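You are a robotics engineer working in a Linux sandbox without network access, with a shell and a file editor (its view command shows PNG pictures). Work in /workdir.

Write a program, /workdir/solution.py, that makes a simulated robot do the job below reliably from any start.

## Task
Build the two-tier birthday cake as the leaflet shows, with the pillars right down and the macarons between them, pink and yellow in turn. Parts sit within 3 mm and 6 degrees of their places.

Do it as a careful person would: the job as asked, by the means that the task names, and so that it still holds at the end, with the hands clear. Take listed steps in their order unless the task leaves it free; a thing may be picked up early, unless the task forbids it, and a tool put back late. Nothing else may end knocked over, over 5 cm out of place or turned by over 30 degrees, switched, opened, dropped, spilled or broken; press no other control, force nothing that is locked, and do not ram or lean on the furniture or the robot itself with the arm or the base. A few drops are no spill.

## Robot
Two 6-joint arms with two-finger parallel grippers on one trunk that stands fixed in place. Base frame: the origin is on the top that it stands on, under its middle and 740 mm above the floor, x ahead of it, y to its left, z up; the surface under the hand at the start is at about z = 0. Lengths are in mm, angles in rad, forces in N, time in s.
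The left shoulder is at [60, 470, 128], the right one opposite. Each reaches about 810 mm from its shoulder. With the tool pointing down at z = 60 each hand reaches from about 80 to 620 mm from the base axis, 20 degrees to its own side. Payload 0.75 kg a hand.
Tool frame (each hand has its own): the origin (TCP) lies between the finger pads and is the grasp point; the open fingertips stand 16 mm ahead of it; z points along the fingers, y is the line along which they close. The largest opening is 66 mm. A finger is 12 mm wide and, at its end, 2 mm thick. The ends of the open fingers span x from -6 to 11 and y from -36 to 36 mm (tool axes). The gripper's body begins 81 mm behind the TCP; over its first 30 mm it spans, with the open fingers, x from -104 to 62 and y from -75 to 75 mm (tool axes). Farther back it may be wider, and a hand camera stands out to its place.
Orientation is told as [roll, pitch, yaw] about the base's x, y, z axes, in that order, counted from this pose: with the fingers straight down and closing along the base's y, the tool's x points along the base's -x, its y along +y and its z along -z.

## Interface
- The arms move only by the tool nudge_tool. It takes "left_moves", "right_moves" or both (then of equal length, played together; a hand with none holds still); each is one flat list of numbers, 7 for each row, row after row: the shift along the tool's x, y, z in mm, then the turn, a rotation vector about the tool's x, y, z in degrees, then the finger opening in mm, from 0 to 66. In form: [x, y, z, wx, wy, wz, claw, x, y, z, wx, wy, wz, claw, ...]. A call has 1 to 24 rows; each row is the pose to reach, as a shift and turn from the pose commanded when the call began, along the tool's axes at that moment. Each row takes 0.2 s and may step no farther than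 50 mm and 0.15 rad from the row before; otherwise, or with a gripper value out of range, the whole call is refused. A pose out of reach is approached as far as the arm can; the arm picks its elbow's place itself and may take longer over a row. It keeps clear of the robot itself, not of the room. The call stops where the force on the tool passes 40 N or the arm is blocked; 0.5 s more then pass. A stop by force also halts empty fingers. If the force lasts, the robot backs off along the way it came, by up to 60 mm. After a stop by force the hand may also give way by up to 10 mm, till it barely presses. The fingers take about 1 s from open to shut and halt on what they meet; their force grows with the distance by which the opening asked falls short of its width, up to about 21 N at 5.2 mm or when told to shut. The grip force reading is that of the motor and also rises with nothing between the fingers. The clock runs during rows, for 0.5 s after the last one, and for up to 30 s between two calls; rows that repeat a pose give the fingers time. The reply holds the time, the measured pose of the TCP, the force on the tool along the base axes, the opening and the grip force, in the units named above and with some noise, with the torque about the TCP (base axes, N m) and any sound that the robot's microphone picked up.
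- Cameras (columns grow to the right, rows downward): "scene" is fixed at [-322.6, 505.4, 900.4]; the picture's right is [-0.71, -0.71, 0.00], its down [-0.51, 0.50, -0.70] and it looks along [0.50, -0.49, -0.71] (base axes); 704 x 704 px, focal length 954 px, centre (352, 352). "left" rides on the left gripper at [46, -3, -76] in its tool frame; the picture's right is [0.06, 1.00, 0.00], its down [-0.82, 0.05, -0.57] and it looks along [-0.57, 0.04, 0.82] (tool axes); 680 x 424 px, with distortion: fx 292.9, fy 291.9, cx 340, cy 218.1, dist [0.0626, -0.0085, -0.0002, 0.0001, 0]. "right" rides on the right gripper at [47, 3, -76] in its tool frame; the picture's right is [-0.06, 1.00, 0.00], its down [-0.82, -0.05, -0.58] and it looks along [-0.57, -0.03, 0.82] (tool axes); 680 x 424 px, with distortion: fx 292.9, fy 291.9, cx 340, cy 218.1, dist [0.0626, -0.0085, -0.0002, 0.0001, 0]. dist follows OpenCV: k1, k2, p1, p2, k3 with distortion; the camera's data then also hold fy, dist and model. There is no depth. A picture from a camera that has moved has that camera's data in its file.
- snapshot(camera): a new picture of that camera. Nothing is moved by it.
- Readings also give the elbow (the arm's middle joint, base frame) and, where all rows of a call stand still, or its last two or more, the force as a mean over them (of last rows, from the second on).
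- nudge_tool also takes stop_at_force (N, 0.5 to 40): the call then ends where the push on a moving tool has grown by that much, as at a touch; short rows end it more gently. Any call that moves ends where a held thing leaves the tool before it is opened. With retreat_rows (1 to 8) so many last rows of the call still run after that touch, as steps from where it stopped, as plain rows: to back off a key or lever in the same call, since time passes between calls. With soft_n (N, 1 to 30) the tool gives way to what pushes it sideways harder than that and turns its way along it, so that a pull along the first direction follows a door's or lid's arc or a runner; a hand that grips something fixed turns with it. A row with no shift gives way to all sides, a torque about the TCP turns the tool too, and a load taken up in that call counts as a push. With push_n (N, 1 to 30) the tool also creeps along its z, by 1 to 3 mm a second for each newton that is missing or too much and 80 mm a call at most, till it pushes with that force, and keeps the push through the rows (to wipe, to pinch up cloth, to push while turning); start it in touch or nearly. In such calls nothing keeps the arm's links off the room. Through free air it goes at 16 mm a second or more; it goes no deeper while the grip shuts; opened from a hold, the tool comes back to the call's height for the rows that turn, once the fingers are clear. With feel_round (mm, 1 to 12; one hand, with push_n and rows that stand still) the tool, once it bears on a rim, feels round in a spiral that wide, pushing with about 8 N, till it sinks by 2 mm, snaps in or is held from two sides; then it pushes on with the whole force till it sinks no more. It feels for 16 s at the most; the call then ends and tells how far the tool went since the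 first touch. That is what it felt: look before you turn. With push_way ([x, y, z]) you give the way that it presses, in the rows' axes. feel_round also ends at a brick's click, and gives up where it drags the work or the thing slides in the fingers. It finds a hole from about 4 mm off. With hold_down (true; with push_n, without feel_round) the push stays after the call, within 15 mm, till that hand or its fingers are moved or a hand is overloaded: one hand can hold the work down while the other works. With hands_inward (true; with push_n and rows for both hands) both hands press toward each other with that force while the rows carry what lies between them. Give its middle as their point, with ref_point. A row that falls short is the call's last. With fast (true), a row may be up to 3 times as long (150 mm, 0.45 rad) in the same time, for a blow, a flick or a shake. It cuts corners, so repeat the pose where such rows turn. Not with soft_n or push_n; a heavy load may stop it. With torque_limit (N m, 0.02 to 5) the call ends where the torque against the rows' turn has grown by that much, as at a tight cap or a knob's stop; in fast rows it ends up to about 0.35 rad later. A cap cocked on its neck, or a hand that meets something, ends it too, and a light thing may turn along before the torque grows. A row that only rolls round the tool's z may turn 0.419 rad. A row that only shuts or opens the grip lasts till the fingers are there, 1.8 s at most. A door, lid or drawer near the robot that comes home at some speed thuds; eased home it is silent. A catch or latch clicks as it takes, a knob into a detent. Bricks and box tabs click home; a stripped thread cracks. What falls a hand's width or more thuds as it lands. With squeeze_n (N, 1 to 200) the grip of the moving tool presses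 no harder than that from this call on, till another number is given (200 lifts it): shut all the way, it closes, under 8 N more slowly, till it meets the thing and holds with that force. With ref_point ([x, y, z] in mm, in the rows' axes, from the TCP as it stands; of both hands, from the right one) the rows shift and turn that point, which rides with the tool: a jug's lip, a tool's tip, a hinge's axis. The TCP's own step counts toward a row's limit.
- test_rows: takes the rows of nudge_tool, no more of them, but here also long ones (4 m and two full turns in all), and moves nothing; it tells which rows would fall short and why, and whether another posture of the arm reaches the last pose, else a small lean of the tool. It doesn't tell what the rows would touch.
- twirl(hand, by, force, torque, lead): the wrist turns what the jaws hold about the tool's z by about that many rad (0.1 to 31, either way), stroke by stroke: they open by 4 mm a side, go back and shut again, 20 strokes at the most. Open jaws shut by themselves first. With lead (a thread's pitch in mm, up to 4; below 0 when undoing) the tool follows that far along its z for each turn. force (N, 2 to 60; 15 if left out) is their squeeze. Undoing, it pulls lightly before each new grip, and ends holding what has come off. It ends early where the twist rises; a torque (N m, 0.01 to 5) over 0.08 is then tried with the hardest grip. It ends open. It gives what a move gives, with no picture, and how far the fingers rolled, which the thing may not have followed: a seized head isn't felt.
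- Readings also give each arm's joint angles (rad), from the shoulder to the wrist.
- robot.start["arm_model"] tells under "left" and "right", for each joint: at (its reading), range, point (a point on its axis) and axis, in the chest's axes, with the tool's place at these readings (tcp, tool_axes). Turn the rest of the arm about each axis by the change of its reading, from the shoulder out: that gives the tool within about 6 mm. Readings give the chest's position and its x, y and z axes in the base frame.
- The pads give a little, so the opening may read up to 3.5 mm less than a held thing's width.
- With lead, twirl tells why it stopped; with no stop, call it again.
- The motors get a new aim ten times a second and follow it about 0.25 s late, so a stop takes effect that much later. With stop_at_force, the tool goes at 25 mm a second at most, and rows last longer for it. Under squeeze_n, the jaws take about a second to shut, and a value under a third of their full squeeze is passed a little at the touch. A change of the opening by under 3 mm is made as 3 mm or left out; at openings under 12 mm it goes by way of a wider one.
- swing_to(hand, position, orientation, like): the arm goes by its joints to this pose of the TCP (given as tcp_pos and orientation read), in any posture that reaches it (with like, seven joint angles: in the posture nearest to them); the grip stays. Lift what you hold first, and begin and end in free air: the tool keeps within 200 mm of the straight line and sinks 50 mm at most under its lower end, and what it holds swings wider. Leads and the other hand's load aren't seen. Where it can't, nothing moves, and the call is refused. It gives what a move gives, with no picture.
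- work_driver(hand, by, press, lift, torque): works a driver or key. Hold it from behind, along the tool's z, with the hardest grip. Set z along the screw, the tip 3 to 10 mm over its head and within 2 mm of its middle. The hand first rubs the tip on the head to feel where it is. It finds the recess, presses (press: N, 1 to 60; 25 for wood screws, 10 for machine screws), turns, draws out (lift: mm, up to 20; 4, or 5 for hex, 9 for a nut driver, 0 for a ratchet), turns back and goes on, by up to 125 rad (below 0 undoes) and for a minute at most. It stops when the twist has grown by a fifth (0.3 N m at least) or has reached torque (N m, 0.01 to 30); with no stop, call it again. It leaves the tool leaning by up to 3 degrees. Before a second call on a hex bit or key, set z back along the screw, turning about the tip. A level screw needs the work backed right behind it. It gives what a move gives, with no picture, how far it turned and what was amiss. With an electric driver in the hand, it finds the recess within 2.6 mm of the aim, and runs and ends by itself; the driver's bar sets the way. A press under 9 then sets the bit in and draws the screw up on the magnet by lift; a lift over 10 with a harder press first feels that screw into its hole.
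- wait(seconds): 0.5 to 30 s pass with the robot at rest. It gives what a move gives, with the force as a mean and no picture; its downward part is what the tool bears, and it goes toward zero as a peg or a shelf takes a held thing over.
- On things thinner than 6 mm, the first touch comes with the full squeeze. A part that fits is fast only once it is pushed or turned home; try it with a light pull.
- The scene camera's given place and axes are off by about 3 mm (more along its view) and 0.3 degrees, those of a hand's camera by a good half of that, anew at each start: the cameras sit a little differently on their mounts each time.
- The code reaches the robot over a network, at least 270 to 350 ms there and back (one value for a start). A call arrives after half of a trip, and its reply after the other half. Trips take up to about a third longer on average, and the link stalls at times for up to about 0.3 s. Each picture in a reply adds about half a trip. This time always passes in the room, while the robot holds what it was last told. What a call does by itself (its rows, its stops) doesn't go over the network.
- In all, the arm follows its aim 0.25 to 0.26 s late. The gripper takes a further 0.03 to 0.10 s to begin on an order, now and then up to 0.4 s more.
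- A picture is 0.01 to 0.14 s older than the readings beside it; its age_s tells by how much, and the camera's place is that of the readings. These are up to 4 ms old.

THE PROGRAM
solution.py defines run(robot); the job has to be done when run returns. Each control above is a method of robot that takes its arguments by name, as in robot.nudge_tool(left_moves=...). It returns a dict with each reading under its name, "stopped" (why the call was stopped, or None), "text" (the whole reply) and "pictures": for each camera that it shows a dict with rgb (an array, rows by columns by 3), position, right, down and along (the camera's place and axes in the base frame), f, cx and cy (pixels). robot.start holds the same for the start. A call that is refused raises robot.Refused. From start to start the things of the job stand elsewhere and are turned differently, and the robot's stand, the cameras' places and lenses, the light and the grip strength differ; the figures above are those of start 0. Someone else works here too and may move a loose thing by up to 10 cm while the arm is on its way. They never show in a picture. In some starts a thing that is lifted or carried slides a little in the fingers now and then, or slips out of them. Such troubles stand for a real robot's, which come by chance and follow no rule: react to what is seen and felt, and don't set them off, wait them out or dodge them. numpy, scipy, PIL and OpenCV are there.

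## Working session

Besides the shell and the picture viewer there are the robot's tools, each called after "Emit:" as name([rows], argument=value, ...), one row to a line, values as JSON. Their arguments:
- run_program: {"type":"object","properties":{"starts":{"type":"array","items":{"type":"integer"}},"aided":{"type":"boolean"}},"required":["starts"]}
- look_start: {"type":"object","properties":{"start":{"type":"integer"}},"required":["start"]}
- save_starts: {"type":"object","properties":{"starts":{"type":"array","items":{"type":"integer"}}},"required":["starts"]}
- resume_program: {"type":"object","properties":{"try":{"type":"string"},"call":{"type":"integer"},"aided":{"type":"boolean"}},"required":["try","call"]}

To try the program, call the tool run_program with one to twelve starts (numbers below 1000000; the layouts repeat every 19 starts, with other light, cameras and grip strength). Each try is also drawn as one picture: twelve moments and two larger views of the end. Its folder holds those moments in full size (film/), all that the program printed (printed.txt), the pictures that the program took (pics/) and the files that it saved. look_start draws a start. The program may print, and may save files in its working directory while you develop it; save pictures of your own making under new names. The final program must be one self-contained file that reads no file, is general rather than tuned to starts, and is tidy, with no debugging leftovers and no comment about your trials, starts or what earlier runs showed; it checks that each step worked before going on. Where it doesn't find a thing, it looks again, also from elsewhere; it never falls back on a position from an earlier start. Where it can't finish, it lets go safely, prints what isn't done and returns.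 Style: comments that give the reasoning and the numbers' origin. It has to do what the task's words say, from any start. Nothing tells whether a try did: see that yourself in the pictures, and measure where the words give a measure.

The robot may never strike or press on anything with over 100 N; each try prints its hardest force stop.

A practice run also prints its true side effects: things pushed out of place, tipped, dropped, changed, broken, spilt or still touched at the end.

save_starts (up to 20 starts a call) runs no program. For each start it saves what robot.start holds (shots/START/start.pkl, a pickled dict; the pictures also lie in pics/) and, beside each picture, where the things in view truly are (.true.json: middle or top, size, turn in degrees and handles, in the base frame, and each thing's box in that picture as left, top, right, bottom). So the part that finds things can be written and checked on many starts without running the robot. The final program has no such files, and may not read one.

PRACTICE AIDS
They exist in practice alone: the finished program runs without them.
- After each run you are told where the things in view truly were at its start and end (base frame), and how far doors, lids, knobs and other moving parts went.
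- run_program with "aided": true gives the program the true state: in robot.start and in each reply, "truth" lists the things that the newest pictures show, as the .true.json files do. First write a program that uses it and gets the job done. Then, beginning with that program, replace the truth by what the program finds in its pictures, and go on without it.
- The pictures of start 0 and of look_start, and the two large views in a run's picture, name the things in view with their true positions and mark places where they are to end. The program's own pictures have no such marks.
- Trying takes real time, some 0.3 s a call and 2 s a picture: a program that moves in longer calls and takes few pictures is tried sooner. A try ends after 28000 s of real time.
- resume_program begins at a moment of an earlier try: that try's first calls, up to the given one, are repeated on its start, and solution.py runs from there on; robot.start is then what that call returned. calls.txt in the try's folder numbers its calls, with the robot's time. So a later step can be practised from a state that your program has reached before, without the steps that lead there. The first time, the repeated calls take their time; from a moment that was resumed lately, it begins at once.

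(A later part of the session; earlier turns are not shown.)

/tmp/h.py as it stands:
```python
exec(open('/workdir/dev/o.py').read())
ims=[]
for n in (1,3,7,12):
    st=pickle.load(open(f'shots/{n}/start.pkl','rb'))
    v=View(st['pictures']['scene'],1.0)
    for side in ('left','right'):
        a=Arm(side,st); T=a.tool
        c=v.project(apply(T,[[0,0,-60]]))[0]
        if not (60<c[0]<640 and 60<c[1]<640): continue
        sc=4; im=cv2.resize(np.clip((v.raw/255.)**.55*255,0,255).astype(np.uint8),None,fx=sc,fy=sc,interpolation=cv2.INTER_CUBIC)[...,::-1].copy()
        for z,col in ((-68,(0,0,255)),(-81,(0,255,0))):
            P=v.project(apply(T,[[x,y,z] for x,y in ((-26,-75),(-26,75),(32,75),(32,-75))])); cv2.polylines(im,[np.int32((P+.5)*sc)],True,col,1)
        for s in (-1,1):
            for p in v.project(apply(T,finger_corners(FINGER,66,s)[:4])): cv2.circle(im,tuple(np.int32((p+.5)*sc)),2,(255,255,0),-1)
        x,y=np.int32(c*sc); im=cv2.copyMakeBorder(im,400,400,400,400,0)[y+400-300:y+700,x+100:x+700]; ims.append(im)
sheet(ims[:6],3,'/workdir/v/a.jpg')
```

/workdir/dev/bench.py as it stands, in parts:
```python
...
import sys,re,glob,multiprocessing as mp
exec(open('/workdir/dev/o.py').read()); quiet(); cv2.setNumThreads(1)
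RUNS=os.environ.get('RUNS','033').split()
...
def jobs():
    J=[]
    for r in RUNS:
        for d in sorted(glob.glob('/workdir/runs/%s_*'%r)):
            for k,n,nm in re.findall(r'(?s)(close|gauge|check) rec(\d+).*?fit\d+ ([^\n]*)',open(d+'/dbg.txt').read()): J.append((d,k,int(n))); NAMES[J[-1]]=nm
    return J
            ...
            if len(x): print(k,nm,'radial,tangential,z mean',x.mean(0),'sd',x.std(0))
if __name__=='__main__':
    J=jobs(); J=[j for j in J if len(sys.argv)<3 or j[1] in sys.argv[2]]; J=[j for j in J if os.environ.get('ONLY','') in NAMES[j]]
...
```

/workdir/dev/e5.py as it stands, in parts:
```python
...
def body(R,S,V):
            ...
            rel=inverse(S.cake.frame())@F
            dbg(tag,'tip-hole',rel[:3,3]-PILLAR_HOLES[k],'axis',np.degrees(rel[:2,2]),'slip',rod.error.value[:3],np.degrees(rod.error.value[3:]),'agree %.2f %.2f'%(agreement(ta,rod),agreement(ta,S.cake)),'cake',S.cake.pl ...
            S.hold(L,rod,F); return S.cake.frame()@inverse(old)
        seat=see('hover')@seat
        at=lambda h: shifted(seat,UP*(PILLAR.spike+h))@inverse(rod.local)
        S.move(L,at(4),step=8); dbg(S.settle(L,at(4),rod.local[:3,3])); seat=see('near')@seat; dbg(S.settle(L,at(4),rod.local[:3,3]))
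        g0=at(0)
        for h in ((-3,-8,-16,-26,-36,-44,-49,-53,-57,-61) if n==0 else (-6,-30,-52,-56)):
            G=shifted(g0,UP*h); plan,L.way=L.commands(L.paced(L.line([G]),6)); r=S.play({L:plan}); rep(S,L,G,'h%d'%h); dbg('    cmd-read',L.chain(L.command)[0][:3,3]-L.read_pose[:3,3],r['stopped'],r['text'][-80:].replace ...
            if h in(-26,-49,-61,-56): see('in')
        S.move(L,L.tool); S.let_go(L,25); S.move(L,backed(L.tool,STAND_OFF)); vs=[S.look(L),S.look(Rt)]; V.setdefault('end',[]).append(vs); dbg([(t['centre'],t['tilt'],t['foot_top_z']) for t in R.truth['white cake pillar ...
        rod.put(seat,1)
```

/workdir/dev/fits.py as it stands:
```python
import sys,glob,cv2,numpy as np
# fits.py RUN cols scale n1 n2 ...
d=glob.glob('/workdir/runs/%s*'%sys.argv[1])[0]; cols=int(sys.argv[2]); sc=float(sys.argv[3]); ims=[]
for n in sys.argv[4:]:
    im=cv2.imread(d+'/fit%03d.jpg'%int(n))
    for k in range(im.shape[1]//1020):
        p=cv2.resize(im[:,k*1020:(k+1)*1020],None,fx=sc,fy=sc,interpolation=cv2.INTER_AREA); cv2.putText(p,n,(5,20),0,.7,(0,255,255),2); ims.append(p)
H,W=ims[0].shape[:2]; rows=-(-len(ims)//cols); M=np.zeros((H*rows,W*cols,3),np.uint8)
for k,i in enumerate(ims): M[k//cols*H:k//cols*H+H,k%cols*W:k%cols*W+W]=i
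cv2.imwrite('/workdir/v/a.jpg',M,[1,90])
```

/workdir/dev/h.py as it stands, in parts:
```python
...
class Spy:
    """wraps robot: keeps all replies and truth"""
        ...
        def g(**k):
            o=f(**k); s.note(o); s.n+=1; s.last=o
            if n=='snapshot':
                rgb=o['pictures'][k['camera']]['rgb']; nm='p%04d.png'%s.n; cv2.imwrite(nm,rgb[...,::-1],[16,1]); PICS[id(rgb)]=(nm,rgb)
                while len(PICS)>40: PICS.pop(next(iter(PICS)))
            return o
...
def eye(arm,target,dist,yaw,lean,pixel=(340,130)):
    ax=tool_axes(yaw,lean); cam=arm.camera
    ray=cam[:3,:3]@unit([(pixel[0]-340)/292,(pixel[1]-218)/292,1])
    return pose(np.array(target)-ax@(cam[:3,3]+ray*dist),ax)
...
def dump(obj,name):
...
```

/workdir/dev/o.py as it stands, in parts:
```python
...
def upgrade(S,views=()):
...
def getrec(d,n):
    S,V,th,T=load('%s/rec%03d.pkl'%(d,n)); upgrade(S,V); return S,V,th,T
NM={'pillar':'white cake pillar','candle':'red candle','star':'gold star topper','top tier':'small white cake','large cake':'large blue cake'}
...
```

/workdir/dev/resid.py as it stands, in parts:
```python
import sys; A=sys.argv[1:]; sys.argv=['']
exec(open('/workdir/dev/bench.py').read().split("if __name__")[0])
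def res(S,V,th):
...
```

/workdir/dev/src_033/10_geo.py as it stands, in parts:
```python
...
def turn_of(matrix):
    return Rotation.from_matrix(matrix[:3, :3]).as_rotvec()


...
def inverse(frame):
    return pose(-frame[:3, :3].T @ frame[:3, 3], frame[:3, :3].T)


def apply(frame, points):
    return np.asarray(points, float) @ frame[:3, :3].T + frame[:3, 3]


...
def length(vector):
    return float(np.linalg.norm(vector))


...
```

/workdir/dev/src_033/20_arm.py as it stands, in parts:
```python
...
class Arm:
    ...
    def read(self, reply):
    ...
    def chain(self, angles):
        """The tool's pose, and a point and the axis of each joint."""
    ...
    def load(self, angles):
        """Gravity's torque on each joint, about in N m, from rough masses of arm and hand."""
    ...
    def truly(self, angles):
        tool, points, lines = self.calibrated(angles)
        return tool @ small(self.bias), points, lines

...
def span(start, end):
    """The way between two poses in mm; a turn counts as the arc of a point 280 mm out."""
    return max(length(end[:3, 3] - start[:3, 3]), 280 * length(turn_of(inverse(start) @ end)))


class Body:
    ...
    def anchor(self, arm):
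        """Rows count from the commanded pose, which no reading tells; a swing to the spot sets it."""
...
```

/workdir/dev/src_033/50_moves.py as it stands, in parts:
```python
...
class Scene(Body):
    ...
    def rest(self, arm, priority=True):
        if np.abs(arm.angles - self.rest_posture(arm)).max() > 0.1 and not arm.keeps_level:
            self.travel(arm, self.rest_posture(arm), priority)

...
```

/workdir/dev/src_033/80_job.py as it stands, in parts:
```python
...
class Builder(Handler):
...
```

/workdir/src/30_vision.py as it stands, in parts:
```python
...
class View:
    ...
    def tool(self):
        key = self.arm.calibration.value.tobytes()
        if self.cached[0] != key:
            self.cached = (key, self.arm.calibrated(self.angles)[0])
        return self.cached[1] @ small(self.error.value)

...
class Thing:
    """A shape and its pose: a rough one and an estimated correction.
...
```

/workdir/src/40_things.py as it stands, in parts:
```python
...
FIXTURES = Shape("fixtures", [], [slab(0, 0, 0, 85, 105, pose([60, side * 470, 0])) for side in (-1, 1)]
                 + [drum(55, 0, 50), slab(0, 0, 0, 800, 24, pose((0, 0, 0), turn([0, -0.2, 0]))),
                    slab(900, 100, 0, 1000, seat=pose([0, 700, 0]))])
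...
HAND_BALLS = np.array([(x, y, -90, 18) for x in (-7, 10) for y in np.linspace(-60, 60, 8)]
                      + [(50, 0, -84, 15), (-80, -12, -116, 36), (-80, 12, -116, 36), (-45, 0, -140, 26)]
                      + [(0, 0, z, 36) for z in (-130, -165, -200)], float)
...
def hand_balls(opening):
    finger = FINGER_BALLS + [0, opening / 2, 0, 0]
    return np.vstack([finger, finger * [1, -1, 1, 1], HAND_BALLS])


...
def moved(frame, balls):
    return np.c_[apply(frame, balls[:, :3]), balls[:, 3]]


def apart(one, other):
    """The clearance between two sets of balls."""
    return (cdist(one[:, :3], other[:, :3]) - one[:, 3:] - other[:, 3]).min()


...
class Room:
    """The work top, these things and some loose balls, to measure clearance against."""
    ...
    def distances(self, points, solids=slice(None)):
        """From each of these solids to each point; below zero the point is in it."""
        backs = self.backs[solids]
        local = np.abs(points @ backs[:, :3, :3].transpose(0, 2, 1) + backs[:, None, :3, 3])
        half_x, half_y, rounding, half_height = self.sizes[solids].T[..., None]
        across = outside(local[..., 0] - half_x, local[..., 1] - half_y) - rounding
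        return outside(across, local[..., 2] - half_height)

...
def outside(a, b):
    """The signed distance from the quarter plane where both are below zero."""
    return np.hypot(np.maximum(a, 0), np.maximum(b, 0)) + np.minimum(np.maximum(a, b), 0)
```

```bash
cd /workdir; grep -v "~~MOVED" runs/033_start51/dbg.txt | grep "PICK\|STOPPED\|TEXT\|SETBACK" | cut -c1-260; sed -n '277,286p;340,344p;383,387p' runs/033_start51/calls.txt | cut -c1-200
```

```text
   ~~TEXT 2 left joints allow a turn about the tool's z of: [2.967, -2.967]
   ~~TEXT 3 right joints allow a turn about the tool's z of: [2.967, -2.967]
   ~~TEXT 4 left joints allow a turn about the tool's z of: [4.363, -1.571]
   ~~TEXT 5 taken
   ~~TEXT 6 left joints allow a turn about the tool's z of: [3.491, -2.443]
   ~~TEXT 7 taken
   ~~TEXT 9 taken
   ~~TEXT 15 right joints allow a turn about the tool's z of: [1.571, -4.363]
   ~~TEXT 17 right joints allow a turn about the tool's z of: [2.443, -3.491]
PICK pillar left h78/30 call 52 116.9
PICK pillar left h78/30 call 80 192.0
PICK pillar left h78/30 call 107 237.8
PICK pillar left h78/30s call 134 283.4
PICK pink macaron left h14/30s call 168 334.6
PICK yellow macaron right h13/0 call 191 373.9
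PICK yellow macaron right h14/42 call 217 420.0
PICK yellow macaron right h14/15 call 241 462.1
PICK pink macaron right h14/30 call 271 510.9
   ~~TEXT 279 right hand out of reach, approached as far as the arm can: row 3 (row 3: the arm would meet the robot's body; short by 4.0 mm and 0.0 rad)
   ~~TEXT 280 right hand out of reach, approached as far as the arm can: row 1 (row 1: the arm would meet the robot's body; short by 4.0 mm and 0.0 rad)
!!! SETBACK the fingers do not get around the pink macaron call 285 t 535.9
PICK pink macaron right h14/30 call 309 590.1
   ~~TEXT 316 right hand out of reach, approached as far as the arm can: row 2 (row 2: the arm would meet the robot's body; short by 6.0 mm and 0.0 rad)
!!! SETBACK the fingers do not get around the pink macaron call 322 t 614.4
   STOPPED None 342
PICK pink macaron right h14/30 call 346 665.0
!!! SETBACK the fingers do not get around the pink macaron call 359 t 688.7
PICK pink macaron right h14/30 call 383 742.2
   STOPPED None 385
PICK tier right 5.718578194024219 83.08424997067469 1.0 call 435 830.9
!!! SETBACK the top tier hung too far down call 462 t 890.5
277 526.0 s snapshot
278 527.9 s nudge_tool
279 528.3 s snapshot
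280 530.0 s nudge_tool
281 531.0 s nudge_tool
282 532.1 s nudge_tool
283 533.2 s nudge_tool
284 534.2 s nudge_tool
285 535.9 s nudge_tool
286 537.2 s wait
340 654.9 s nudge_tool
341 655.2 s snapshot
342 656.6 s nudge_tool
343 657.7 s swing_to
344 661.1 s nudge_tool
383 742.2 s nudge_tool
384 753.0 s nudge_tool
385 754.1 s nudge_tool
386 755.2 s swing_to
387 755.5 s snapshot
```

```bash
cd /workdir; cat > /tmp/a.py <<'E'
import sys; sys.argv=['']
exec(open('/workdir/dev/bench.py').read().split("if __name__")[0])
d='/workdir/runs/033_start51'
for n in (60,61,62,63,64,65,66,67,68,69,70,71):
    S,V,th,T=getrec(d,n); a=V[0].arm; tool,pts,_=a.truly(a.angles)
    cam=apply(tool,[50,0,-84]); c2=apply(tool,[-80,0,-116]); w=pts[4]
    print(n,a.side,'q',a.angles,'tcp',tool[:3,3].round(),'z',tool[:3,2],'wrist-sh %.0f r %.0f'%(length(w-a.shoulder),length((w-a.shoulder)[:2])),'cmd-read',span(a.read_pose,a.chain(a.command)[0]).round(1))
    up=np.c_[np.linspace(pts[1],pts[2],12),np.zeros(12)]; base=np.c_[np.linspace(pts[1]*[1,1,0],pts[1],8),np.zeros(8)]
    hb=moved(tool,hand_balls(50)); print('     hand to upper arm axis %.0f, to base axis %.0f'%(apart(hb,up),apart(hb,base)))
print(S.right.limits, S.right.points)
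E
python3 /tmp/a.py; python3 dev/fits.py 033_start51 3 0.5 59 60 61 63 64 66 67 68 69
```

```text
Traceback (most recent call last):
  File "/tmp/a.py", line 7, in <module>
    print(n,a.side,'q',a.angles,'tcp',tool[:3,3].round(),'z',tool[:3,2],'wrist-sh %.0f r %.0f'%(length(w-a.shoulder),length((w-a.shoulder)[:2])),'cmd-read',span(a.read_pose,a.chain(a.command)[0]).round(1))
                                                                                                                                                            ^^^^^^^^^^^^^^^^^^^^^^^^^^^^^^^^^^^^^^^^^^^^^
AttributeError: 'float' object has no attribute 'round'
```

View /workdir/v/a.jpg

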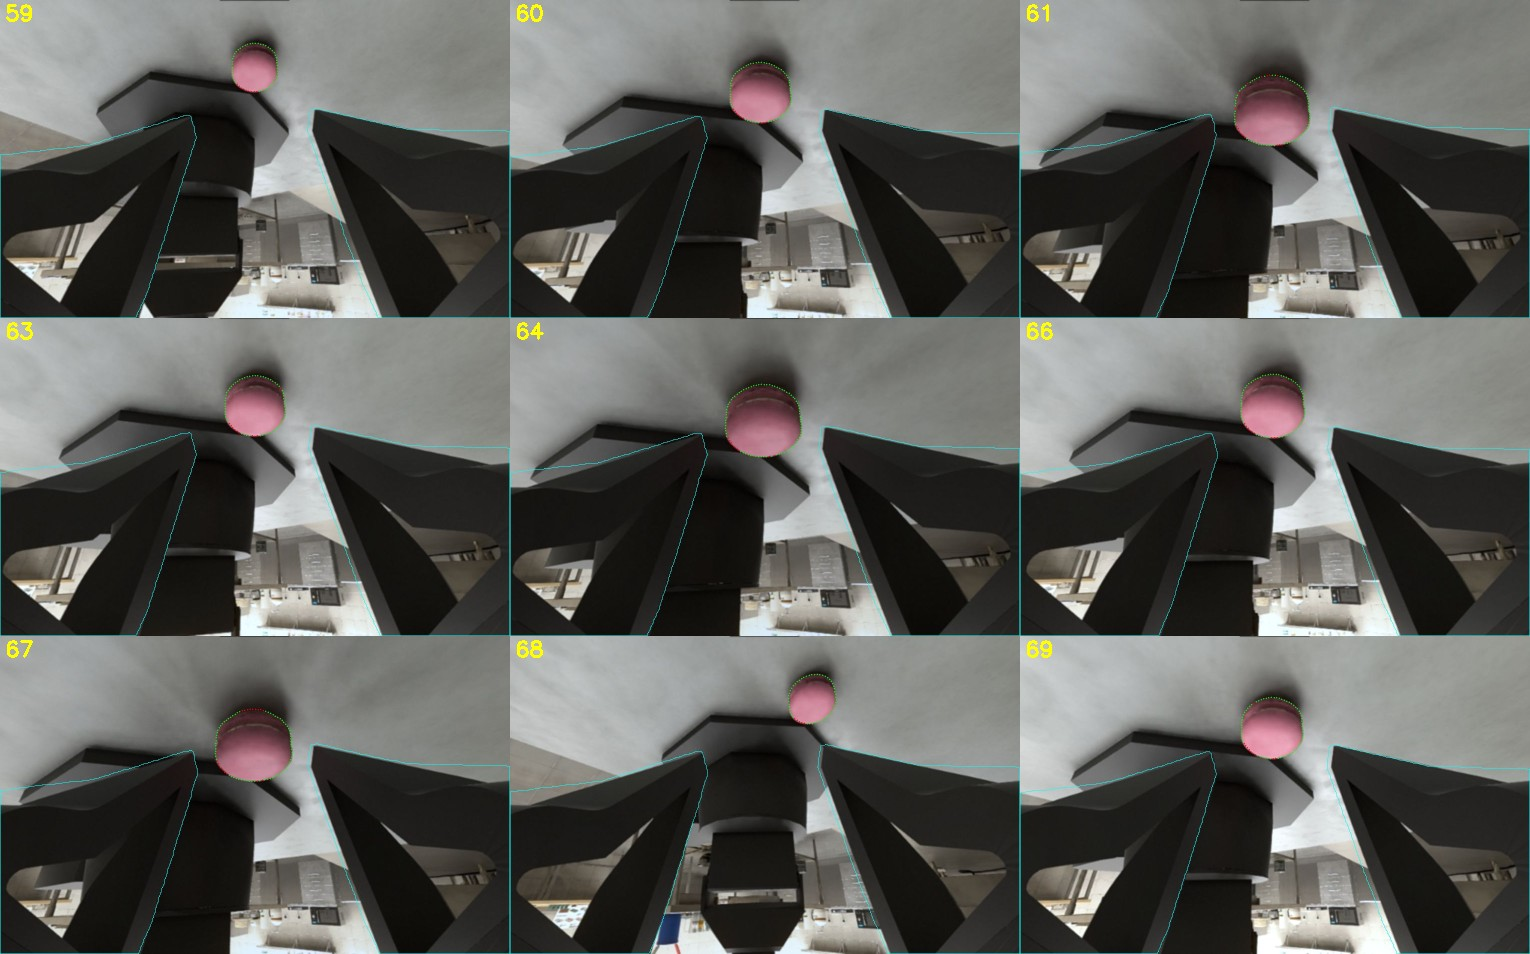

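```bash
cd /workdir; sed -i 's/\.round(1))$/)/' /tmp/a.py; python3 /tmp/a.py; cat > /tmp/b.py <<'E'
import sys; sys.argv=['']
exec(open('/workdir/dev/bench.py').read().split("if __name__")[0])
rows=[]
for d,k,n in jobs():
    S,V,th,T=load('%s/rec%03d.pkl'%(d,n)); upgrade(S)
    for a in S.arms:
        tool,pts,_=a.truly(a.angles)
        up=np.c_[np.linspace(pts[1],pts[2],12),np.zeros(12)]; base=np.c_[np.linspace(pts[1]*[1,1,0],pts[1],8),np.zeros(8)]
        hb=moved(tool,hand_balls(a.gap)); rows.append((round(min(apart(hb,up),apart(hb,base))),round(apart(hb,up)),round(apart(hb,base)),d[-2:],k,n,a.side,a.angles.round(2).tolist(),round(span(a.read_pose,a.chain(a.command)[0]))))
for r in sorted(rows)[:30]: print(r)
E
python3 /tmp/b.py
```

```text
60 right q [ 0.75 -0.13  2.22 -0.12  1.59  2.89] tcp [ 212. -363.  111.] z [-0.25 -0.43 -0.87] wrist-sh 321 r 280 cmd-read 5.981981177357885
     hand to upper arm axis 128, to base axis 169
61 right q [ 0.71 -0.09  2.38 -0.14  1.4   2.9 ] tcp [ 202. -386.   63.] z [-0.25 -0.43 -0.86] wrist-sh 279 r 257 cmd-read 0.9816779842228092
     hand to upper arm axis 107, to base axis 133
62 right q [ 0.7  -0.06  2.47 -0.15  1.28  2.9 ] tcp [ 193. -398.   36.] z [-0.25 -0.43 -0.87] wrist-sh 255 r 242 cmd-read 2.111266953552654
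     hand to upper arm axis 94, to base axis 110
63 right q [ 0.75 -0.13  2.22 -0.12  1.6   2.89] tcp [ 213. -361.  112.] z [-0.25 -0.43 -0.87] wrist-sh 323 r 282 cmd-read 9.872277457718473
     hand to upper arm axis 129, to base axis 171
64 right q [ 0.72 -0.11  2.38 -0.13  1.41  2.9 ] tcp [ 199. -384.   66.] z [-0.25 -0.43 -0.87] wrist-sh 280 r 257 cmd-read 10.332238230584627
     hand to upper arm axis 106, to base axis 133
65 right q [ 0.7  -0.08  2.47 -0.15  1.29  2.9 ] tcp [ 191. -400.   39.] z [-0.25 -0.43 -0.87] wrist-sh 254 r 240 cmd-read 10.824573350763709
     hand to upper arm axis 92, to base axis 108
66 right q [ 0.75 -0.13  2.24 -0.12  1.58  2.89] tcp [ 210. -365.  108.] z [-0.26 -0.44 -0.86] wrist-sh 318 r 279 cmd-read 7.174060298563414
     hand to upper arm axis 126, to base axis 166
67 right q [ 0.71 -0.1   2.4  -0.14  1.39  2.9 ] tcp [ 198. -390.   60.] z [-0.26 -0.43 -0.86] wrist-sh 274 r 253 cmd-read 1.9240348197233388
     hand to upper arm axis 103, to base axis 128
68 right q [ 0.7  -0.06  2.47 -0.15  1.27  2.9 ] tcp [ 191. -400.   35.] z [-0.25 -0.43 -0.86] wrist-sh 254 r 241 cmd-read 2.115954634132463
     hand to upper arm axis 93, to base axis 108
69 right q [ 0.82 -0.16  2.23 -0.02  1.6   3.05] tcp [ 187. -345.  115.] z [-0.29 -0.38 -0.88] wrist-sh 318 r 273 cmd-read 2.104017803613107
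     hand to upper arm axis 123, to base axis 168
70 right q [ 0.72 -0.1   2.39 -0.14  1.39  2.89] tcp [ 199. -387.   62.] z [-0.25 -0.43 -0.87] wrist-sh 276 r 254 cmd-read 1.6963268307433006
     hand to upper arm axis 105, to base axis 130
71 right q [ 0.7  -0.06  2.47 -0.16  1.27  2.9 ] tcp [ 193. -399.   35.] z [-0.25 -0.43 -0.87] wrist-sh 254 r 241 cmd-read 2.801474706590414
     hand to upper arm axis 93, to base axis 108
[[-3.05  3.05]
 [-1.82  1.22]
 [ 0.03  3.11]
 [-3.05  3.05]
 [-1.83  2.2 ]
 [-3.05  3.05]] [[  59.71 -469.91   79.9 ]
 [  59.71 -469.91  127.9 ]
 [ 136.63 -374.43  408.1 ]
 [ 261.66 -219.35  425.8 ]
 [ 324.17 -141.76  434.6 ]
 [ 322.67 -143.56  329.9 ]]
(74, 74, 74, '45', 'close', 12, 'left', [-0.03, -0.87, 2.75, 0.62, 1.19, -1.52], 2)
(76, 76, 80, '45', 'close', 11, 'left', [-0.2, -0.91, 2.67, 0.59, 1.38, -1.61], 2)
(86, 86, 100, '51', 'gauge', 72, 'right', [0.68, -0.09, 2.51, -0.16, 1.26, 2.9], 3)
(87, 87, 90, '45', 'close', 10, 'left', [-0.49, -0.93, 2.52, 0.58, 1.67, -1.77], 4)
(88, 89, 88, '54', 'gauge', 58, 'right', [0.5, -0.45, 2.73, -0.01, 0.86, 0.05], 8)
(90, 90, 90, '54', 'close', 57, 'right', [0.48, -0.46, 2.72, -0.0, 0.87, 0.03], 2)
(91, 91, 91, '47', 'close', 4, 'left', [0.07, -0.84, 2.74, 0.48, 1.06, -1.33], 2)
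(91, 91, 93, '47', 'close', 3, 'left', [-0.08, -0.92, 2.68, 0.47, 1.26, -1.39], 2)
(92, 92, 108, '51', 'close', 65, 'right', [0.7, -0.08, 2.47, -0.15, 1.29, 2.9], 11)
(93, 93, 93, '54', 'close', 56, 'right', [0.49, -0.55, 2.66, -0.01, 1.03, 0.05], 4)
(93, 93, 96, '54', 'close', 3, 'left', [0.24, -0.81, 2.64, 0.58, 1.25, -1.47], 2)
(93, 93, 108, '51', 'close', 68, 'right', [0.7, -0.06, 2.47, -0.15, 1.27, 2.9], 2)
(93, 93, 108, '51', 'close', 71, 'right', [0.7, -0.06, 2.47, -0.16, 1.27, 2.9], 3)
(94, 94, 110, '51', 'close', 62, 'right', [0.7, -0.06, 2.47, -0.15, 1.28, 2.9], 2)
(95, 95, 95, '39', 'close', 3, 'left', [-0.12, -0.94, 2.69, 0.49, 1.16, -1.23], 2)
(95, 95, 95, '39', 'close', 4, 'left', [0.04, -0.86, 2.75, 0.49, 0.95, -1.15], 3)
(95, 95, 95, '54', 'close', 4, 'left', [0.39, -0.75, 2.7, 0.6, 1.06, -1.41], 2)
(95, 95, 96, '47', 'close', 2, 'left', [-0.39, -0.96, 2.53, 0.48, 1.57, -1.57], 2)
(99, 99, 99, '39', 'close', 2, 'left', [-0.44, -1.0, 2.55, 0.51, 1.49, -1.41], 2)
(103, 103, 103, '56', 'close', 3, 'left', [0.26, -0.9, 2.67, 0.38, 0.98, -0.7], 1)
(103, 103, 128, '51', 'close', 67, 'right', [0.71, -0.1, 2.4, -0.14, 1.39, 2.9], 2)
(104, 104, 106, '54', 'close', 2, 'left', [-0.01, -0.87, 2.5, 0.56, 1.53, -1.6], 2)
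(105, 105, 130, '51', 'close', 70, 'right', [0.72, -0.1, 2.39, -0.14, 1.39, 2.89], 2)
(106, 106, 133, '51', 'close', 64, 'right', [0.72, -0.11, 2.38, -0.13, 1.41, 2.9], 10)
(107, 107, 133, '51', 'close', 61, 'right', [0.71, -0.09, 2.38, -0.14, 1.4, 2.9], 1)
(109, 109, 109, '56', 'close', 4, 'left', [0.34, -0.79, 2.72, 0.39, 0.8, -0.69], 3)
(109, 109, 109, '56', 'close', 69, 'left', [1.8, -0.21, 2.61, -0.41, 1.04, -1.55], 2)
(109, 109, 109, '56', 'gauge', 70, 'left', [1.78, -0.22, 2.61, -0.42, 1.03, -1.56], 7)
(109, 110, 109, '50', 'gauge', 58, 'right', [1.19, -0.36, 2.66, -0.06, 0.88, 0.1], 8)
(111, 111, 111, '45', 'close', 18, 'left', [0.23, -0.85, 2.65, 0.57, 1.13, -1.24], 3)
```

```bash
cd /workdir; cat build.sh; cat > dev/e20.py <<'E'
def run(robot):
    R=Spy(robot); S=Builder(R); rng=np.random.default_rng(1); out=[]
    for a in S.arms: S.anchor(a)
    for a in S.arms: S.rest(a)
    a=S.right; back=inverse(a.chain(a.command)[0])
    while len(out)<450:
        q=np.array([rng.uniform(-0.3,1.8),rng.uniform(-1.2,0.6),rng.uniform(1.9,2.98),rng.uniform(-1.3,1.3),rng.uniform(0.3,2.05),rng.uniform(-2.9,2.9)])
        tool,pts,_=a.chain(q)
        up=np.c_[np.linspace(pts[1],pts[2],12),np.zeros(12)]
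        d=apart(moved(tool,hand_balls(66)),up)
        if tool[2,3]<5 or tool[2,2]>0 or d>150 or d<30: continue
        way=np.linspace(a.command,q,13)[1:]
        sh=[back@a.chain(w)[0] for w in way]
        mv=[float(v) for s in sh for v in (*s[:3,3],*np.degrees(turn_of(s)),66)]
        try: t=robot.test_rows(right_moves=mv)['text']
        except robot.Refused as e: t='REFUSED '+str(e)
        out.append((way,t))
        if len(out)<6: print(t[:400])
    dump((S,out),'self.pkl')
E
./build.sh dev/e20.py
```

```text
#!/bin/sh
# build.sh            -> final solution.py from src (dbg lines stripped)
# build.sh dev/x.py   -> src + dev harness + experiment
cd /workdir
if [ -z "$1" ]; then cat src/*.py | grep -v '^ *dbg(' > solution.py; else cat src/*.py dev/h.py "$@" > solution.py; fi
python3 -c "import ast;ast.parse(open('/workdir/solution.py').read())" && wc -l solution.py
2213 solution.py
```

Emit:
run_program(starts=[51], aided=true)

```text
start 51: the program ran to its end; ended at 162 s after 454 calls; force stops 0; side effects: none; picture: runs/034_start51/film.png
truly, at the start (base frame, mm): large blue cake middle [318.0, -31.0, 35.0], turned -88.0 degrees; white cake pillar middle [307.0, 279.0, 59.0], turned -91.0 degrees; white cake pillar middle [306.0, 234.0, 59.0], turned -91.0 degrees; white cake pillar middle [306.0, 189.0, 59.0], turned -91.0 degrees; white cake pillar middle [306.0, 144.0, 59.0], turned -91.0 degrees; pink macaron middle [150.0, -185.0, 11.0], turned 150.0 degrees; yellow macaron middle [265.0, -229.0, 11.0], turned -77.0 degrees; yellow macaron middle [170.0, -331.0, 11.0], turned -119.0 degrees; small white cake middle [381.0, -314.0, 69.0], turned -97.0 degrees; red candle middle [495.0, 287.0, 45.0], turned -107.0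 degrees; red candle middle [483.0, 249.0, 45.0], turned -107.0 degrees; red candle middle [459.0, 173.0, 45.0], turned -107.0 degrees; red candle middle [448.0, 134.0, 45.0], turned -107.0 degrees; gold star topper middle [127.0, 231.0, 6.0], turned 136.0 degrees; pillar block middle [306.0, 211.0, 18.0], turned -91.0 degrees; candle block middle [471.0, 211.0, 13.0], turned -107.0 degrees
truly, at the end (base frame, mm): large blue cake middle [318.0, -31.0, 35.0], turned -88.0 degrees; white cake pillar middle [307.0, 279.0, 59.0], turned -91.0 degrees; white cake pillar middle [306.0, 234.0, 59.0], turned -91.0 degrees; white cake pillar middle [306.0, 189.0, 59.0], turned -91.0 degrees; white cake pillar middle [306.0, 144.0, 59.0], turned -91.0 degrees; pink macaron middle [150.0, -185.0, 11.0], turned 150.0 degrees; yellow macaron middle [265.0, -229.0, 11.0], turned -77.0 degrees; pink macaron middle [181.0, -407.0, 11.0], turned -93.0 degrees; yellow macaron middle [170.0, -331.0, 11.0], turned -119.0 degrees; small white cake middle [381.0, -314.0, 69.0], turned -97.0 degrees; red candle middle [495.0, 287.0, 45.0], turned -107.0 degrees; red candle middle [483.0, 249.0, 45.0], turned -107.0 degrees; red candle middle [459.0, 173.0, 45.0], turned -107.0 degrees; red candle middle [448.0, 134.0, 45.0], turned -107.0 degrees; gold star topper middle [127.0, 231.0, 6.0], turned 136.0 degrees; pillar block middle [306.0, 211.0, 18.0], turned -91.0 degrees
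every row is in reach
every row is in reach
right hand would fall short: row 12 (row 12: the arm would meet the robot's body; short by 14.0 mm and 0.087 rad; no clear posture reaches the last pose from here; it does with the tool turned by [-0.227, -0.105, 0.052] rad about the base axes)
every row is in reach
every row is in reach
```

```bash
cd /workdir; cat > /tmp/a.py <<'E'
exec(open('/workdir/dev/o.py').read())
S,out=load('runs/034_start51/self.pkl'); a=S.right
import collections
print(collections.Counter(re.sub(r'[-\d.]+','#',t)[:90] for w,t in out).most_common(8))
rows=[]
for way,t in out:
    if t.startswith('every'): bad=False; q=way[-1]
    elif "robot's body" in t:
        m=re.search(r'row (\d+)',t); k=int(m.group(1)); q=way[k-1]; bad=True
    else: continue
    tool,pts,_=a.chain(q)
    up=np.c_[np.linspace(pts[1],pts[2],14),np.zeros(14)]; base=np.c_[np.linspace(pts[1]*[1,1,0],pts[1],8),np.zeros(8)]; fore=np.c_[np.linspace(pts[2],pts[3],8),np.zeros(8)]
    hb=moved(tool,hand_balls(66)); fin=hb[hb[:,3]<2]; br=moved(tool,HAND_BALLS[17:20]); rest=moved(tool,np.delete(HAND_BALLS,[17,18,19],0))
    foot=Room([Thing(FIXTURES,np.eye(4))]); fg=(foot.distances(hb[:,:3],slice(1,2) if 0 else slice(0,2))-hb[:,3]).min()
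    rows.append([bad,apart(fin,up),apart(br,up),apart(rest,up),apart(fin,base),apart(br,base),apart(rest,base),fg,apart(br,fore),*q[1:],tool[2,3]])
R=np.array(rows); print(len(R),R[:,0].sum())
print('bad fin-up br-up rest-up fin-base br-base rest-base foot br-fore q2..q6 z')
print('good min',R[R[:,0]==0].min(0)); print('good p3 ',np.percentile(R[R[:,0]==0],3,axis=0))
B=R[R[:,0]==1]; m=B[:,1:7].min(1); print(B[np.argsort(-m)][:25].round(1))
E
python3 /tmp/a.py
```

```text
[('every row is in reach', 291), ("right hand would fall short: row # (row #: the arm would meet the robot's body; short by #", 40), ("right hand would fall short: row #, # (row #: the arm would meet the robot's body; short b", 38), ("right hand would fall short: row #, #, # (row #: the arm would meet the robot's body; shor", 24), ("right hand would fall short: row #, #, #, # (row #: the arm would meet the robot's body; s", 15), ("right hand would fall short: row #, #, #, #, # (row #: the arm would meet the robot's body", 12), ('right hand would fall short: row # (row #: joint # at its end (# is at the shoulder); shor', 11), ('right hand would fall short: row #, #, # (row #: joint # at its end (# is at the shoulder)', 7)]
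423 132.0
bad fin-up br-up rest-up fin-base br-base rest-base foot br-fore q2..q6 z
good min [  0.    39.25  35.17  52.77  39.25  42.67  54.16 -11.84   6.24  -1.19   1.92  -1.26   0.3   -2.88   6.07]
good p3  [ 0.   67.19 62.15 69.69 72.72 70.86 72.55  4.4  33.55 -1.16  2.12 -1.22  0.4  -2.58 25.75]
[[  1.  125.1 211.7 113.7 113.7 215.3 117.5   8.5 134.5  -0.1   2.5  -0.2   1.4   0.4  59. ]
 [  1.  114.3 221.7 136.8 113.5 231.8 155.8   8.1 113.6   0.2   2.3  -0.3   1.6   1.   61.6]
 [  1.  144.4 192.3 124.5 145.4 196.4 111.    5.8 110.2   0.4   2.7   1.1   1.4  -1.4  49.4]
 [  1.  190.3 115.9 177.6 195.9 109.4 188.3   3.9 112.8   0.2   2.5  -1.1   1.2  -1.7  36.1]
 [  1.  138.7 179.2 126.5 119.6 174.6 107.2   1.9 136.6   0.1   2.8   1.2   1.3  -0.6  54.1]
 [  1.  111.2 217.4 126.5 106.8 220.  137.7   1.6 133.2  -0.1   2.4   0.3   1.5   0.1  81.3]
 [  1.  138.8 192.4 107.5 108.9 192.7 106.3   3.6 131.2   0.1   2.7  -0.8   1.3   0.8  51. ]
 [  1.  107.1 147.  108.9 105.6 149.3 111.8   4.  111.5  -0.2   2.5   0.1   1.2   1.7  52.7]
 [  1.  106.7 209.5 124.8 105.2 209.  127.9   1.6 133.   -0.1   2.5  -0.1   1.3  -0.7  45.4]
 [  1.  124.1 183.5 115.9 104.8 183.5 108.8  -0.8 144.8  -0.2   2.7   0.7   1.   -0.3  31.3]
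 [  1.  120.1 163.7 119.8 104.4 196.8 128.5  -1.2  80.9   0.4   2.4  -0.5   1.5   2.1  34.9]
 [  1.  103.9 164.  106.8 103.9 164.4 114.4   0.6 119.6  -0.2   2.5  -0.3   1.4  -1.2  75.3]
 [  1.  122.2 219.2 120.5 103.4 223.5 131.7  -1.9 132.6  -0.    2.4   0.2   1.5  -0.1  68. ]
 [  1.  118.  173.6 105.3 113.6 146.  102.4  -2.5 135.6   0.2   2.6  -0.8   1.4  -0.4  47. ]
 [  1.  114.5 186.7 110.  108.2 181.5 102.2  -2.9 132.2   0.1   2.6   0.9   1.5  -0.3  82.8]
 [  1.  116.2 225.1 143.2 102.2 220.3 151.8  -3.2 130.4   0.1   2.4  -0.2   1.5  -0.4  55. ]
 [  1.  144.1 101.3 140.4 147.  102.1 155.7  -0.6  97.1   0.3   2.5  -0.7   1.4  -1.8  37.4]
 [  1.  111.1 175.2 106.2 101.1 190.3 109.5  -4.5  99.6   0.1   2.6  -0.6   1.3   1.9  37.4]
 [  1.  129.6 216.3 118.8 101.  220.2 124.1  -4.3 132.2   0.1   2.5  -0.3   1.4   0.5  42. ]
 [  1.  123.4 192.6 101.  105.1 196.3 105.5   0.  124.4   0.1   2.6   0.8   1.5  -0.8  83.3]
 [  1.  106.6 155.9 109.3 100.9 164.3 114.8  -4.5 102.2  -0.1   2.5  -0.1   1.3   1.8  50.4]
 [  1.  118.2 147.6 102.5 108.2 176.1 100.8  -0.   79.9   0.3   2.6  -0.9   1.4   2.3  46.4]
 [  1.  100.6 207.  125.9 101.4 207.  131.6  -0.7 130.8  -0.1   2.4   0.3   1.5   0.4  87.4]
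 [  1.  113.1 209.7 126.5 100.3 197.9 121.   -4.9 138.4   0.1   2.5  -0.5   1.3  -0.1  35.3]
 [  1.  104.7 213.2 122.3  99.4 219.2 144.5  -1.8 115.   -0.    2.4   0.2   1.8  -0.7 112.7]]
```

```bash
cd /workdir; cat >> /tmp/a.py <<'E'
print(); print(B[B[:,7]>3][np.argsort(-B[B[:,7]>3][:,7])].round(1))
G=R[R[:,0]==0]; print(np.sort(G[:,7])[:30].round())
# what part of the foot: radius and height of the nearest ball
for way,t in out:
    if "robot's body" in t:
        q=way[int(re.search(r'row (\d+)',t).group(1))-1]; hb=moved(a.chain(q)[0],hand_balls(66)); g=foot.distances(hb[:,:3],slice(0,2)).min(0)-hb[:,3]; k=g.argmin()
        if 0<g[k]<12: print('bad gap %.1f'%g[k],hb[k]-[60,-470,0,0],'r %.0f'%length(hb[k,:2]-[60,-470]),re.search(r'short by ([\d.]+)',t).group(1))
E
python3 /tmp/a.py | tail -n +31
```

```text
[[  1.   79.6  91.9  54.9  94.8 140.1  79.3  85.5  26.5  -0.9   2.8  -1.2   2.    2.5 217.7]
 [  1.   34.9 150.   90.8  44.9 150.  130.   75.4 108.6  -0.4   2.5  -0.1   2.    0.  174.2]
 [  1.   51.2 119.3  78.9  70.9 119.3 110.5  55.6 103.7  -0.4   2.5  -0.5   2.   -0.7 179.7]
 [  1.   60.4  65.4  50.8  79.2  65.4  79.4  55.5 105.2  -0.8   2.7   0.8   1.9   0.8 184.6]
 [  1.   59.  116.5  44.   64.8 116.5  45.1  47.3 119.1  -1.1   2.8   0.9   1.8  -0.2 167.3]
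 [  1.   53.7  79.   48.1  55.5  79.   61.1  45.3 115.4  -1.2   2.7   0.7   1.7   0.8 157. ]
 [  1.   56.7 166.2  88.8  70.2 180.1 108.1  36.   93.4  -0.6   2.5  -0.3   1.9   1.3 156.9]
 [  1.   31.4 122.2  42.9  36.7 122.2  42.9  31.2 115.7  -0.9   2.7   0.6   1.9  -0.3 151.8]
 [  1.  143.6  77.1 140.2 145.1  80.3 147.3  29.5  96.5  -0.3   2.6  -0.6   1.3  -2.   78.8]
 [  1.  145.2  96.7 160.8 134.6 133.3 155.2  29.3  43.9   0.3   2.4  -0.7   1.7  -2.8  81.5]
 [  1.   64.6 135.2  81.7  64.6 130.8 102.   25.4 113.7   0.    2.5  -0.4   1.8  -0.8 110.1]
 [  1.   84.   86.1  60.   84.  115.1  60.4  21.8  53.9  -0.4   2.9   1.1   1.6  -2.6 139.6]
 [  1.   76.7  91.   52.5  76.7  91.   52.5  17.9 137.1  -1.1   2.8  -0.8   1.2  -0.7 121.2]
 [  1.  156.3  60.4 141.  145.1  61.6 143.5  14.1  89.5  -0.1   2.7  -0.9   1.3  -2.3  69.2]
 [  1.  158.4  86.9 154.2 163.5  90.6 163.8  12.5  96.4  -0.    2.5  -0.7   1.3  -2.   61.2]
 [  1.  170.6  91.  167.6 137.3  95.7 149.9  12.3  90.6   0.1   2.5  -0.6   1.1  -2.8   6.5]
 [  1.   55.9  74.6  55.3  74.3  74.6  85.2  10.7 104.1  -0.3   2.6   0.7   1.9   0.9 170. ]
 [  1.   79.9 123.7  53.4  79.9 123.7  56.1  10.  118.2  -1.    2.9  -0.9   1.6   0.9 127.7]
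 [  1.   58.8 168.2  99.2  58.  167.2 105.8   9.  124.8  -0.1   2.5  -0.3   1.7  -0.2 107.4]
 [  1.   59.9 124.4 100.5  63.  180.1 132.9   8.7  42.9   0.1   2.4  -0.3   1.9   2.3 119. ]
 [  1.  125.1 211.7 113.7 113.7 215.3 117.5   8.5 134.5  -0.1   2.5  -0.2   1.4   0.4  59. ]
 [  1.  114.3 221.7 136.8 113.5 231.8 155.8   8.1 113.6   0.2   2.3  -0.3   1.6   1.   61.6]
 [  1.   66.7 177.7 113.   70.5 180.6 148.9   7.7 108.3   0.1   2.4   0.2   1.8   0.8 109.9]
 [  1.   59.8 162.3  73.7  69.3 170.2  83.3   7.5 100.1  -0.2   2.6   0.4   1.8  -1.2 131.3]
 [  1.  144.4 192.3 124.5 145.4 196.4 111.    5.8 110.2   0.4   2.7   1.1   1.4  -1.4  49.4]
 [  1.   50.1 135.5  52.6  50.1 136.6  52.6   5.4 114.5  -1.1   2.8  -0.4   1.2   1.5 113.1]
 [  1.   97.1 204.8 121.1  97.1 205.2 123.8   4.7 134.2  -0.4   2.5  -0.1   1.3  -0.6  83.8]
 [  1.  107.1 147.  108.9 105.6 149.3 111.8   4.  111.5  -0.2   2.5   0.1   1.2   1.7  52.7]
 [  1.  106.  130.4  91.4 106.  134.1  91.4   4.  104.9  -0.4   2.6   0.4   1.   -2.2  52.3]
 [  1.  190.3 115.9 177.6 195.9 109.4 188.3   3.9 112.8   0.2   2.5  -1.1   1.2  -1.7  36.1]
 [  1.  138.8 192.4 107.5 108.9 192.7 106.3   3.6 131.2   0.1   2.7  -0.8   1.3   0.8  51. ]
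 [  1.  116.5 180.5  96.4 109.  180.5  96.4   3.4 138.   -0.4   2.7  -0.7   1.2   0.5  84. ]]
[-12.  -6.  -3.  -3.  -0.   1.   2.   3.   3.   5.   5.   6.   6.   6.   7.   8.   8.   8.   8.   8.   9.   9.   9.  10.  11.  11.  11.  12.  12.  12.]
bad gap 0.6 [74.18 76.49 83.96  1.  ] r 107 15.0
bad gap 0.0 [-43.41  96.74  62.13   1.  ] r 106 13.0
bad gap 3.9 [135.06  52.39  82.99  36.  ] r 145 4.0
bad gap 5.4 [ 80.49 -75.15  88.89   1.  ] r 110 4.0
bad gap 10.0 [ 71.11 -75.11  96.04   1.  ] r 103 21.0
bad gap 2.0 [77.11 74.36 87.11  1.  ] r 107 11.0
bad gap 0.0 [105.18 -13.48  79.12   1.  ] r 106 12.0
bad gap 2.2 [ 49.12 134.46  65.61  36.  ] r 143 26.0
bad gap 7.7 [79.8  81.06 82.21  1.  ] r 114 5.0
bad gap 9.0 [31.42 54.5  95.    1.  ] r 63 8.0
bad gap 4.0 [ -1.69 109.37  87.42   1.  ] r 109 3.0
bad gap 1.9 [96.86 45.85 86.89  1.  ] r 107 5.0
bad gap 4.7 [102.47  40.1   87.7    1.  ] r 110 7.0
bad gap 4.0 [108.07  20.56  84.36   1.  ] r 110 4.0
bad gap 3.6 [ 68.49 -85.57  36.67   1.  ] r 110 5.0
bad gap 0.6 [  0.69 106.64  76.81   1.  ] r 107 7.0
bad gap 10.7 [ 38.93 122.64 125.2   36.  ] r 129 11.0
bad gap 1.4 [-60.18  57.34  87.36   1.  ] r 83 25.0
bad gap 8.5 [97.51 60.   37.15  1.  ] r 114 6.0
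bad gap 3.4 [ 89.96 -62.31  81.43   1.  ] r 109 4.0
bad gap 0.5 [-42.56  97.61  84.55   1.  ] r 106 20.0
bad gap 1.5 [75.04 72.4  87.54  1.  ] r 104 8.0
bad gap 1.9 [116.21  45.8   53.79  18.  ] r 125 4.0
bad gap 1.6 [104.66  24.98  81.46   1.  ] r 108 7.0
bad gap 8.7 [103.25 -48.15  88.87   1.  ] r 114 8.0
bad gap 2.3 [ 97.6  -34.83  88.32   1.  ] r 104 10.0
bad gap 7.5 [-69.19  48.23  93.51   1.  ] r 84 24.0
bad gap 5.8 [76.92 99.51 67.7  15.  ] r 126 3.0
bad gap 1.9 [29.57 78.31 87.9   1.  ] r 84 4.0
bad gap 0.1 [-80.23  69.38  79.46   1.  ] r 106 21.0
bad gap 1.2 [ 11.55 106.1   86.36   1.  ] r 107 12.0
bad gap 1.6 [74.23 77.93 70.09  1.  ] r 108 15.0
bad gap 8.1 [90.13 70.04 84.14  1.  ] r 114 4.0
bad gap 1.8 [95.61 49.77 84.47  1.  ] r 108 9.0
```

```bash
cd /workdir; cat > /tmp/b.py <<'E'
exec(open('/workdir/dev/o.py').read())
S,out=load('runs/034_start51/self.pkl'); a=S.right
Q=[]
for way,t in out:
    if t.startswith('every'): Q.append((0,way[-1]))
    elif "robot's body" in t: Q.append((1,way[int(re.search(r'row (\d+)',t).group(1))-1]))
def gap(q,R,H,U,k):
    tool,pts,_=a.chain(q); b=moved(tool,hand_balls(66)*[1,1,1,k])
    foot=(outside(np.linalg.norm(b[:,:2]-a.shoulder[:2],axis=1)-R,b[:,2]-H)-b[:,3]).min()
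    return min(foot,apart(b,np.c_[np.linspace(pts[1],pts[2],8),np.full(8,U)]))
bad=np.array([b for b,_ in Q])==1
for R,H,U,k in itertools.product((114,117),(100,),(55,62,70),(1,1.5,1.8)):
    g=np.array([gap(q,R,H,U,k) for _,q in Q]); print(R,H,U,k,'missed',(g[bad]>0).sum(),np.sort(g[bad])[-4:].round(),'needless',(g[~bad]<0).sum())
E
python3 /tmp/b.py
```

```text
114 100 55 1 missed 6 [ 4. 10. 13. 21.] needless 39
114 100 55 1.5 missed 2 [-1. -1.  3. 20.] needless 60
114 100 55 1.8 missed 2 [-1. -1.  3. 14.] needless 80
114 100 62 1 missed 3 [-0.  3. 13. 21.] needless 45
114 100 62 1.5 missed 1 [-1. -1. -1. 17.] needless 71
114 100 62 1.8 missed 1 [-2. -1. -1.  7.] needless 93
114 100 70 1 missed 2 [-1. -0.  8. 21.] needless 54
114 100 70 1.5 missed 1 [-2. -1. -1.  9.] needless 86
114 100 70 1.8 missed 0 [-2. -1. -1. -1.] needless 109
117 100 55 1 missed 6 [ 3. 10. 12. 18.] needless 40
117 100 55 1.5 missed 2 [-4. -4.  3. 17.] needless 63
117 100 55 1.8 missed 2 [-4. -4.  3. 14.] needless 85
117 100 62 1 missed 3 [-1.  3. 12. 18.] needless 46
117 100 62 1.5 missed 1 [-4. -4. -4. 17.] needless 74
117 100 62 1.8 missed 1 [-4. -4. -4.  7.] needless 98
117 100 70 1 missed 2 [-4. -3.  8. 18.] needless 55
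117 100 70 1.5 missed 1 [-5. -4. -4.  9.] needless 89
117 100 70 1.8 missed 0 [-5. -4. -4. -1.] needless 114
```

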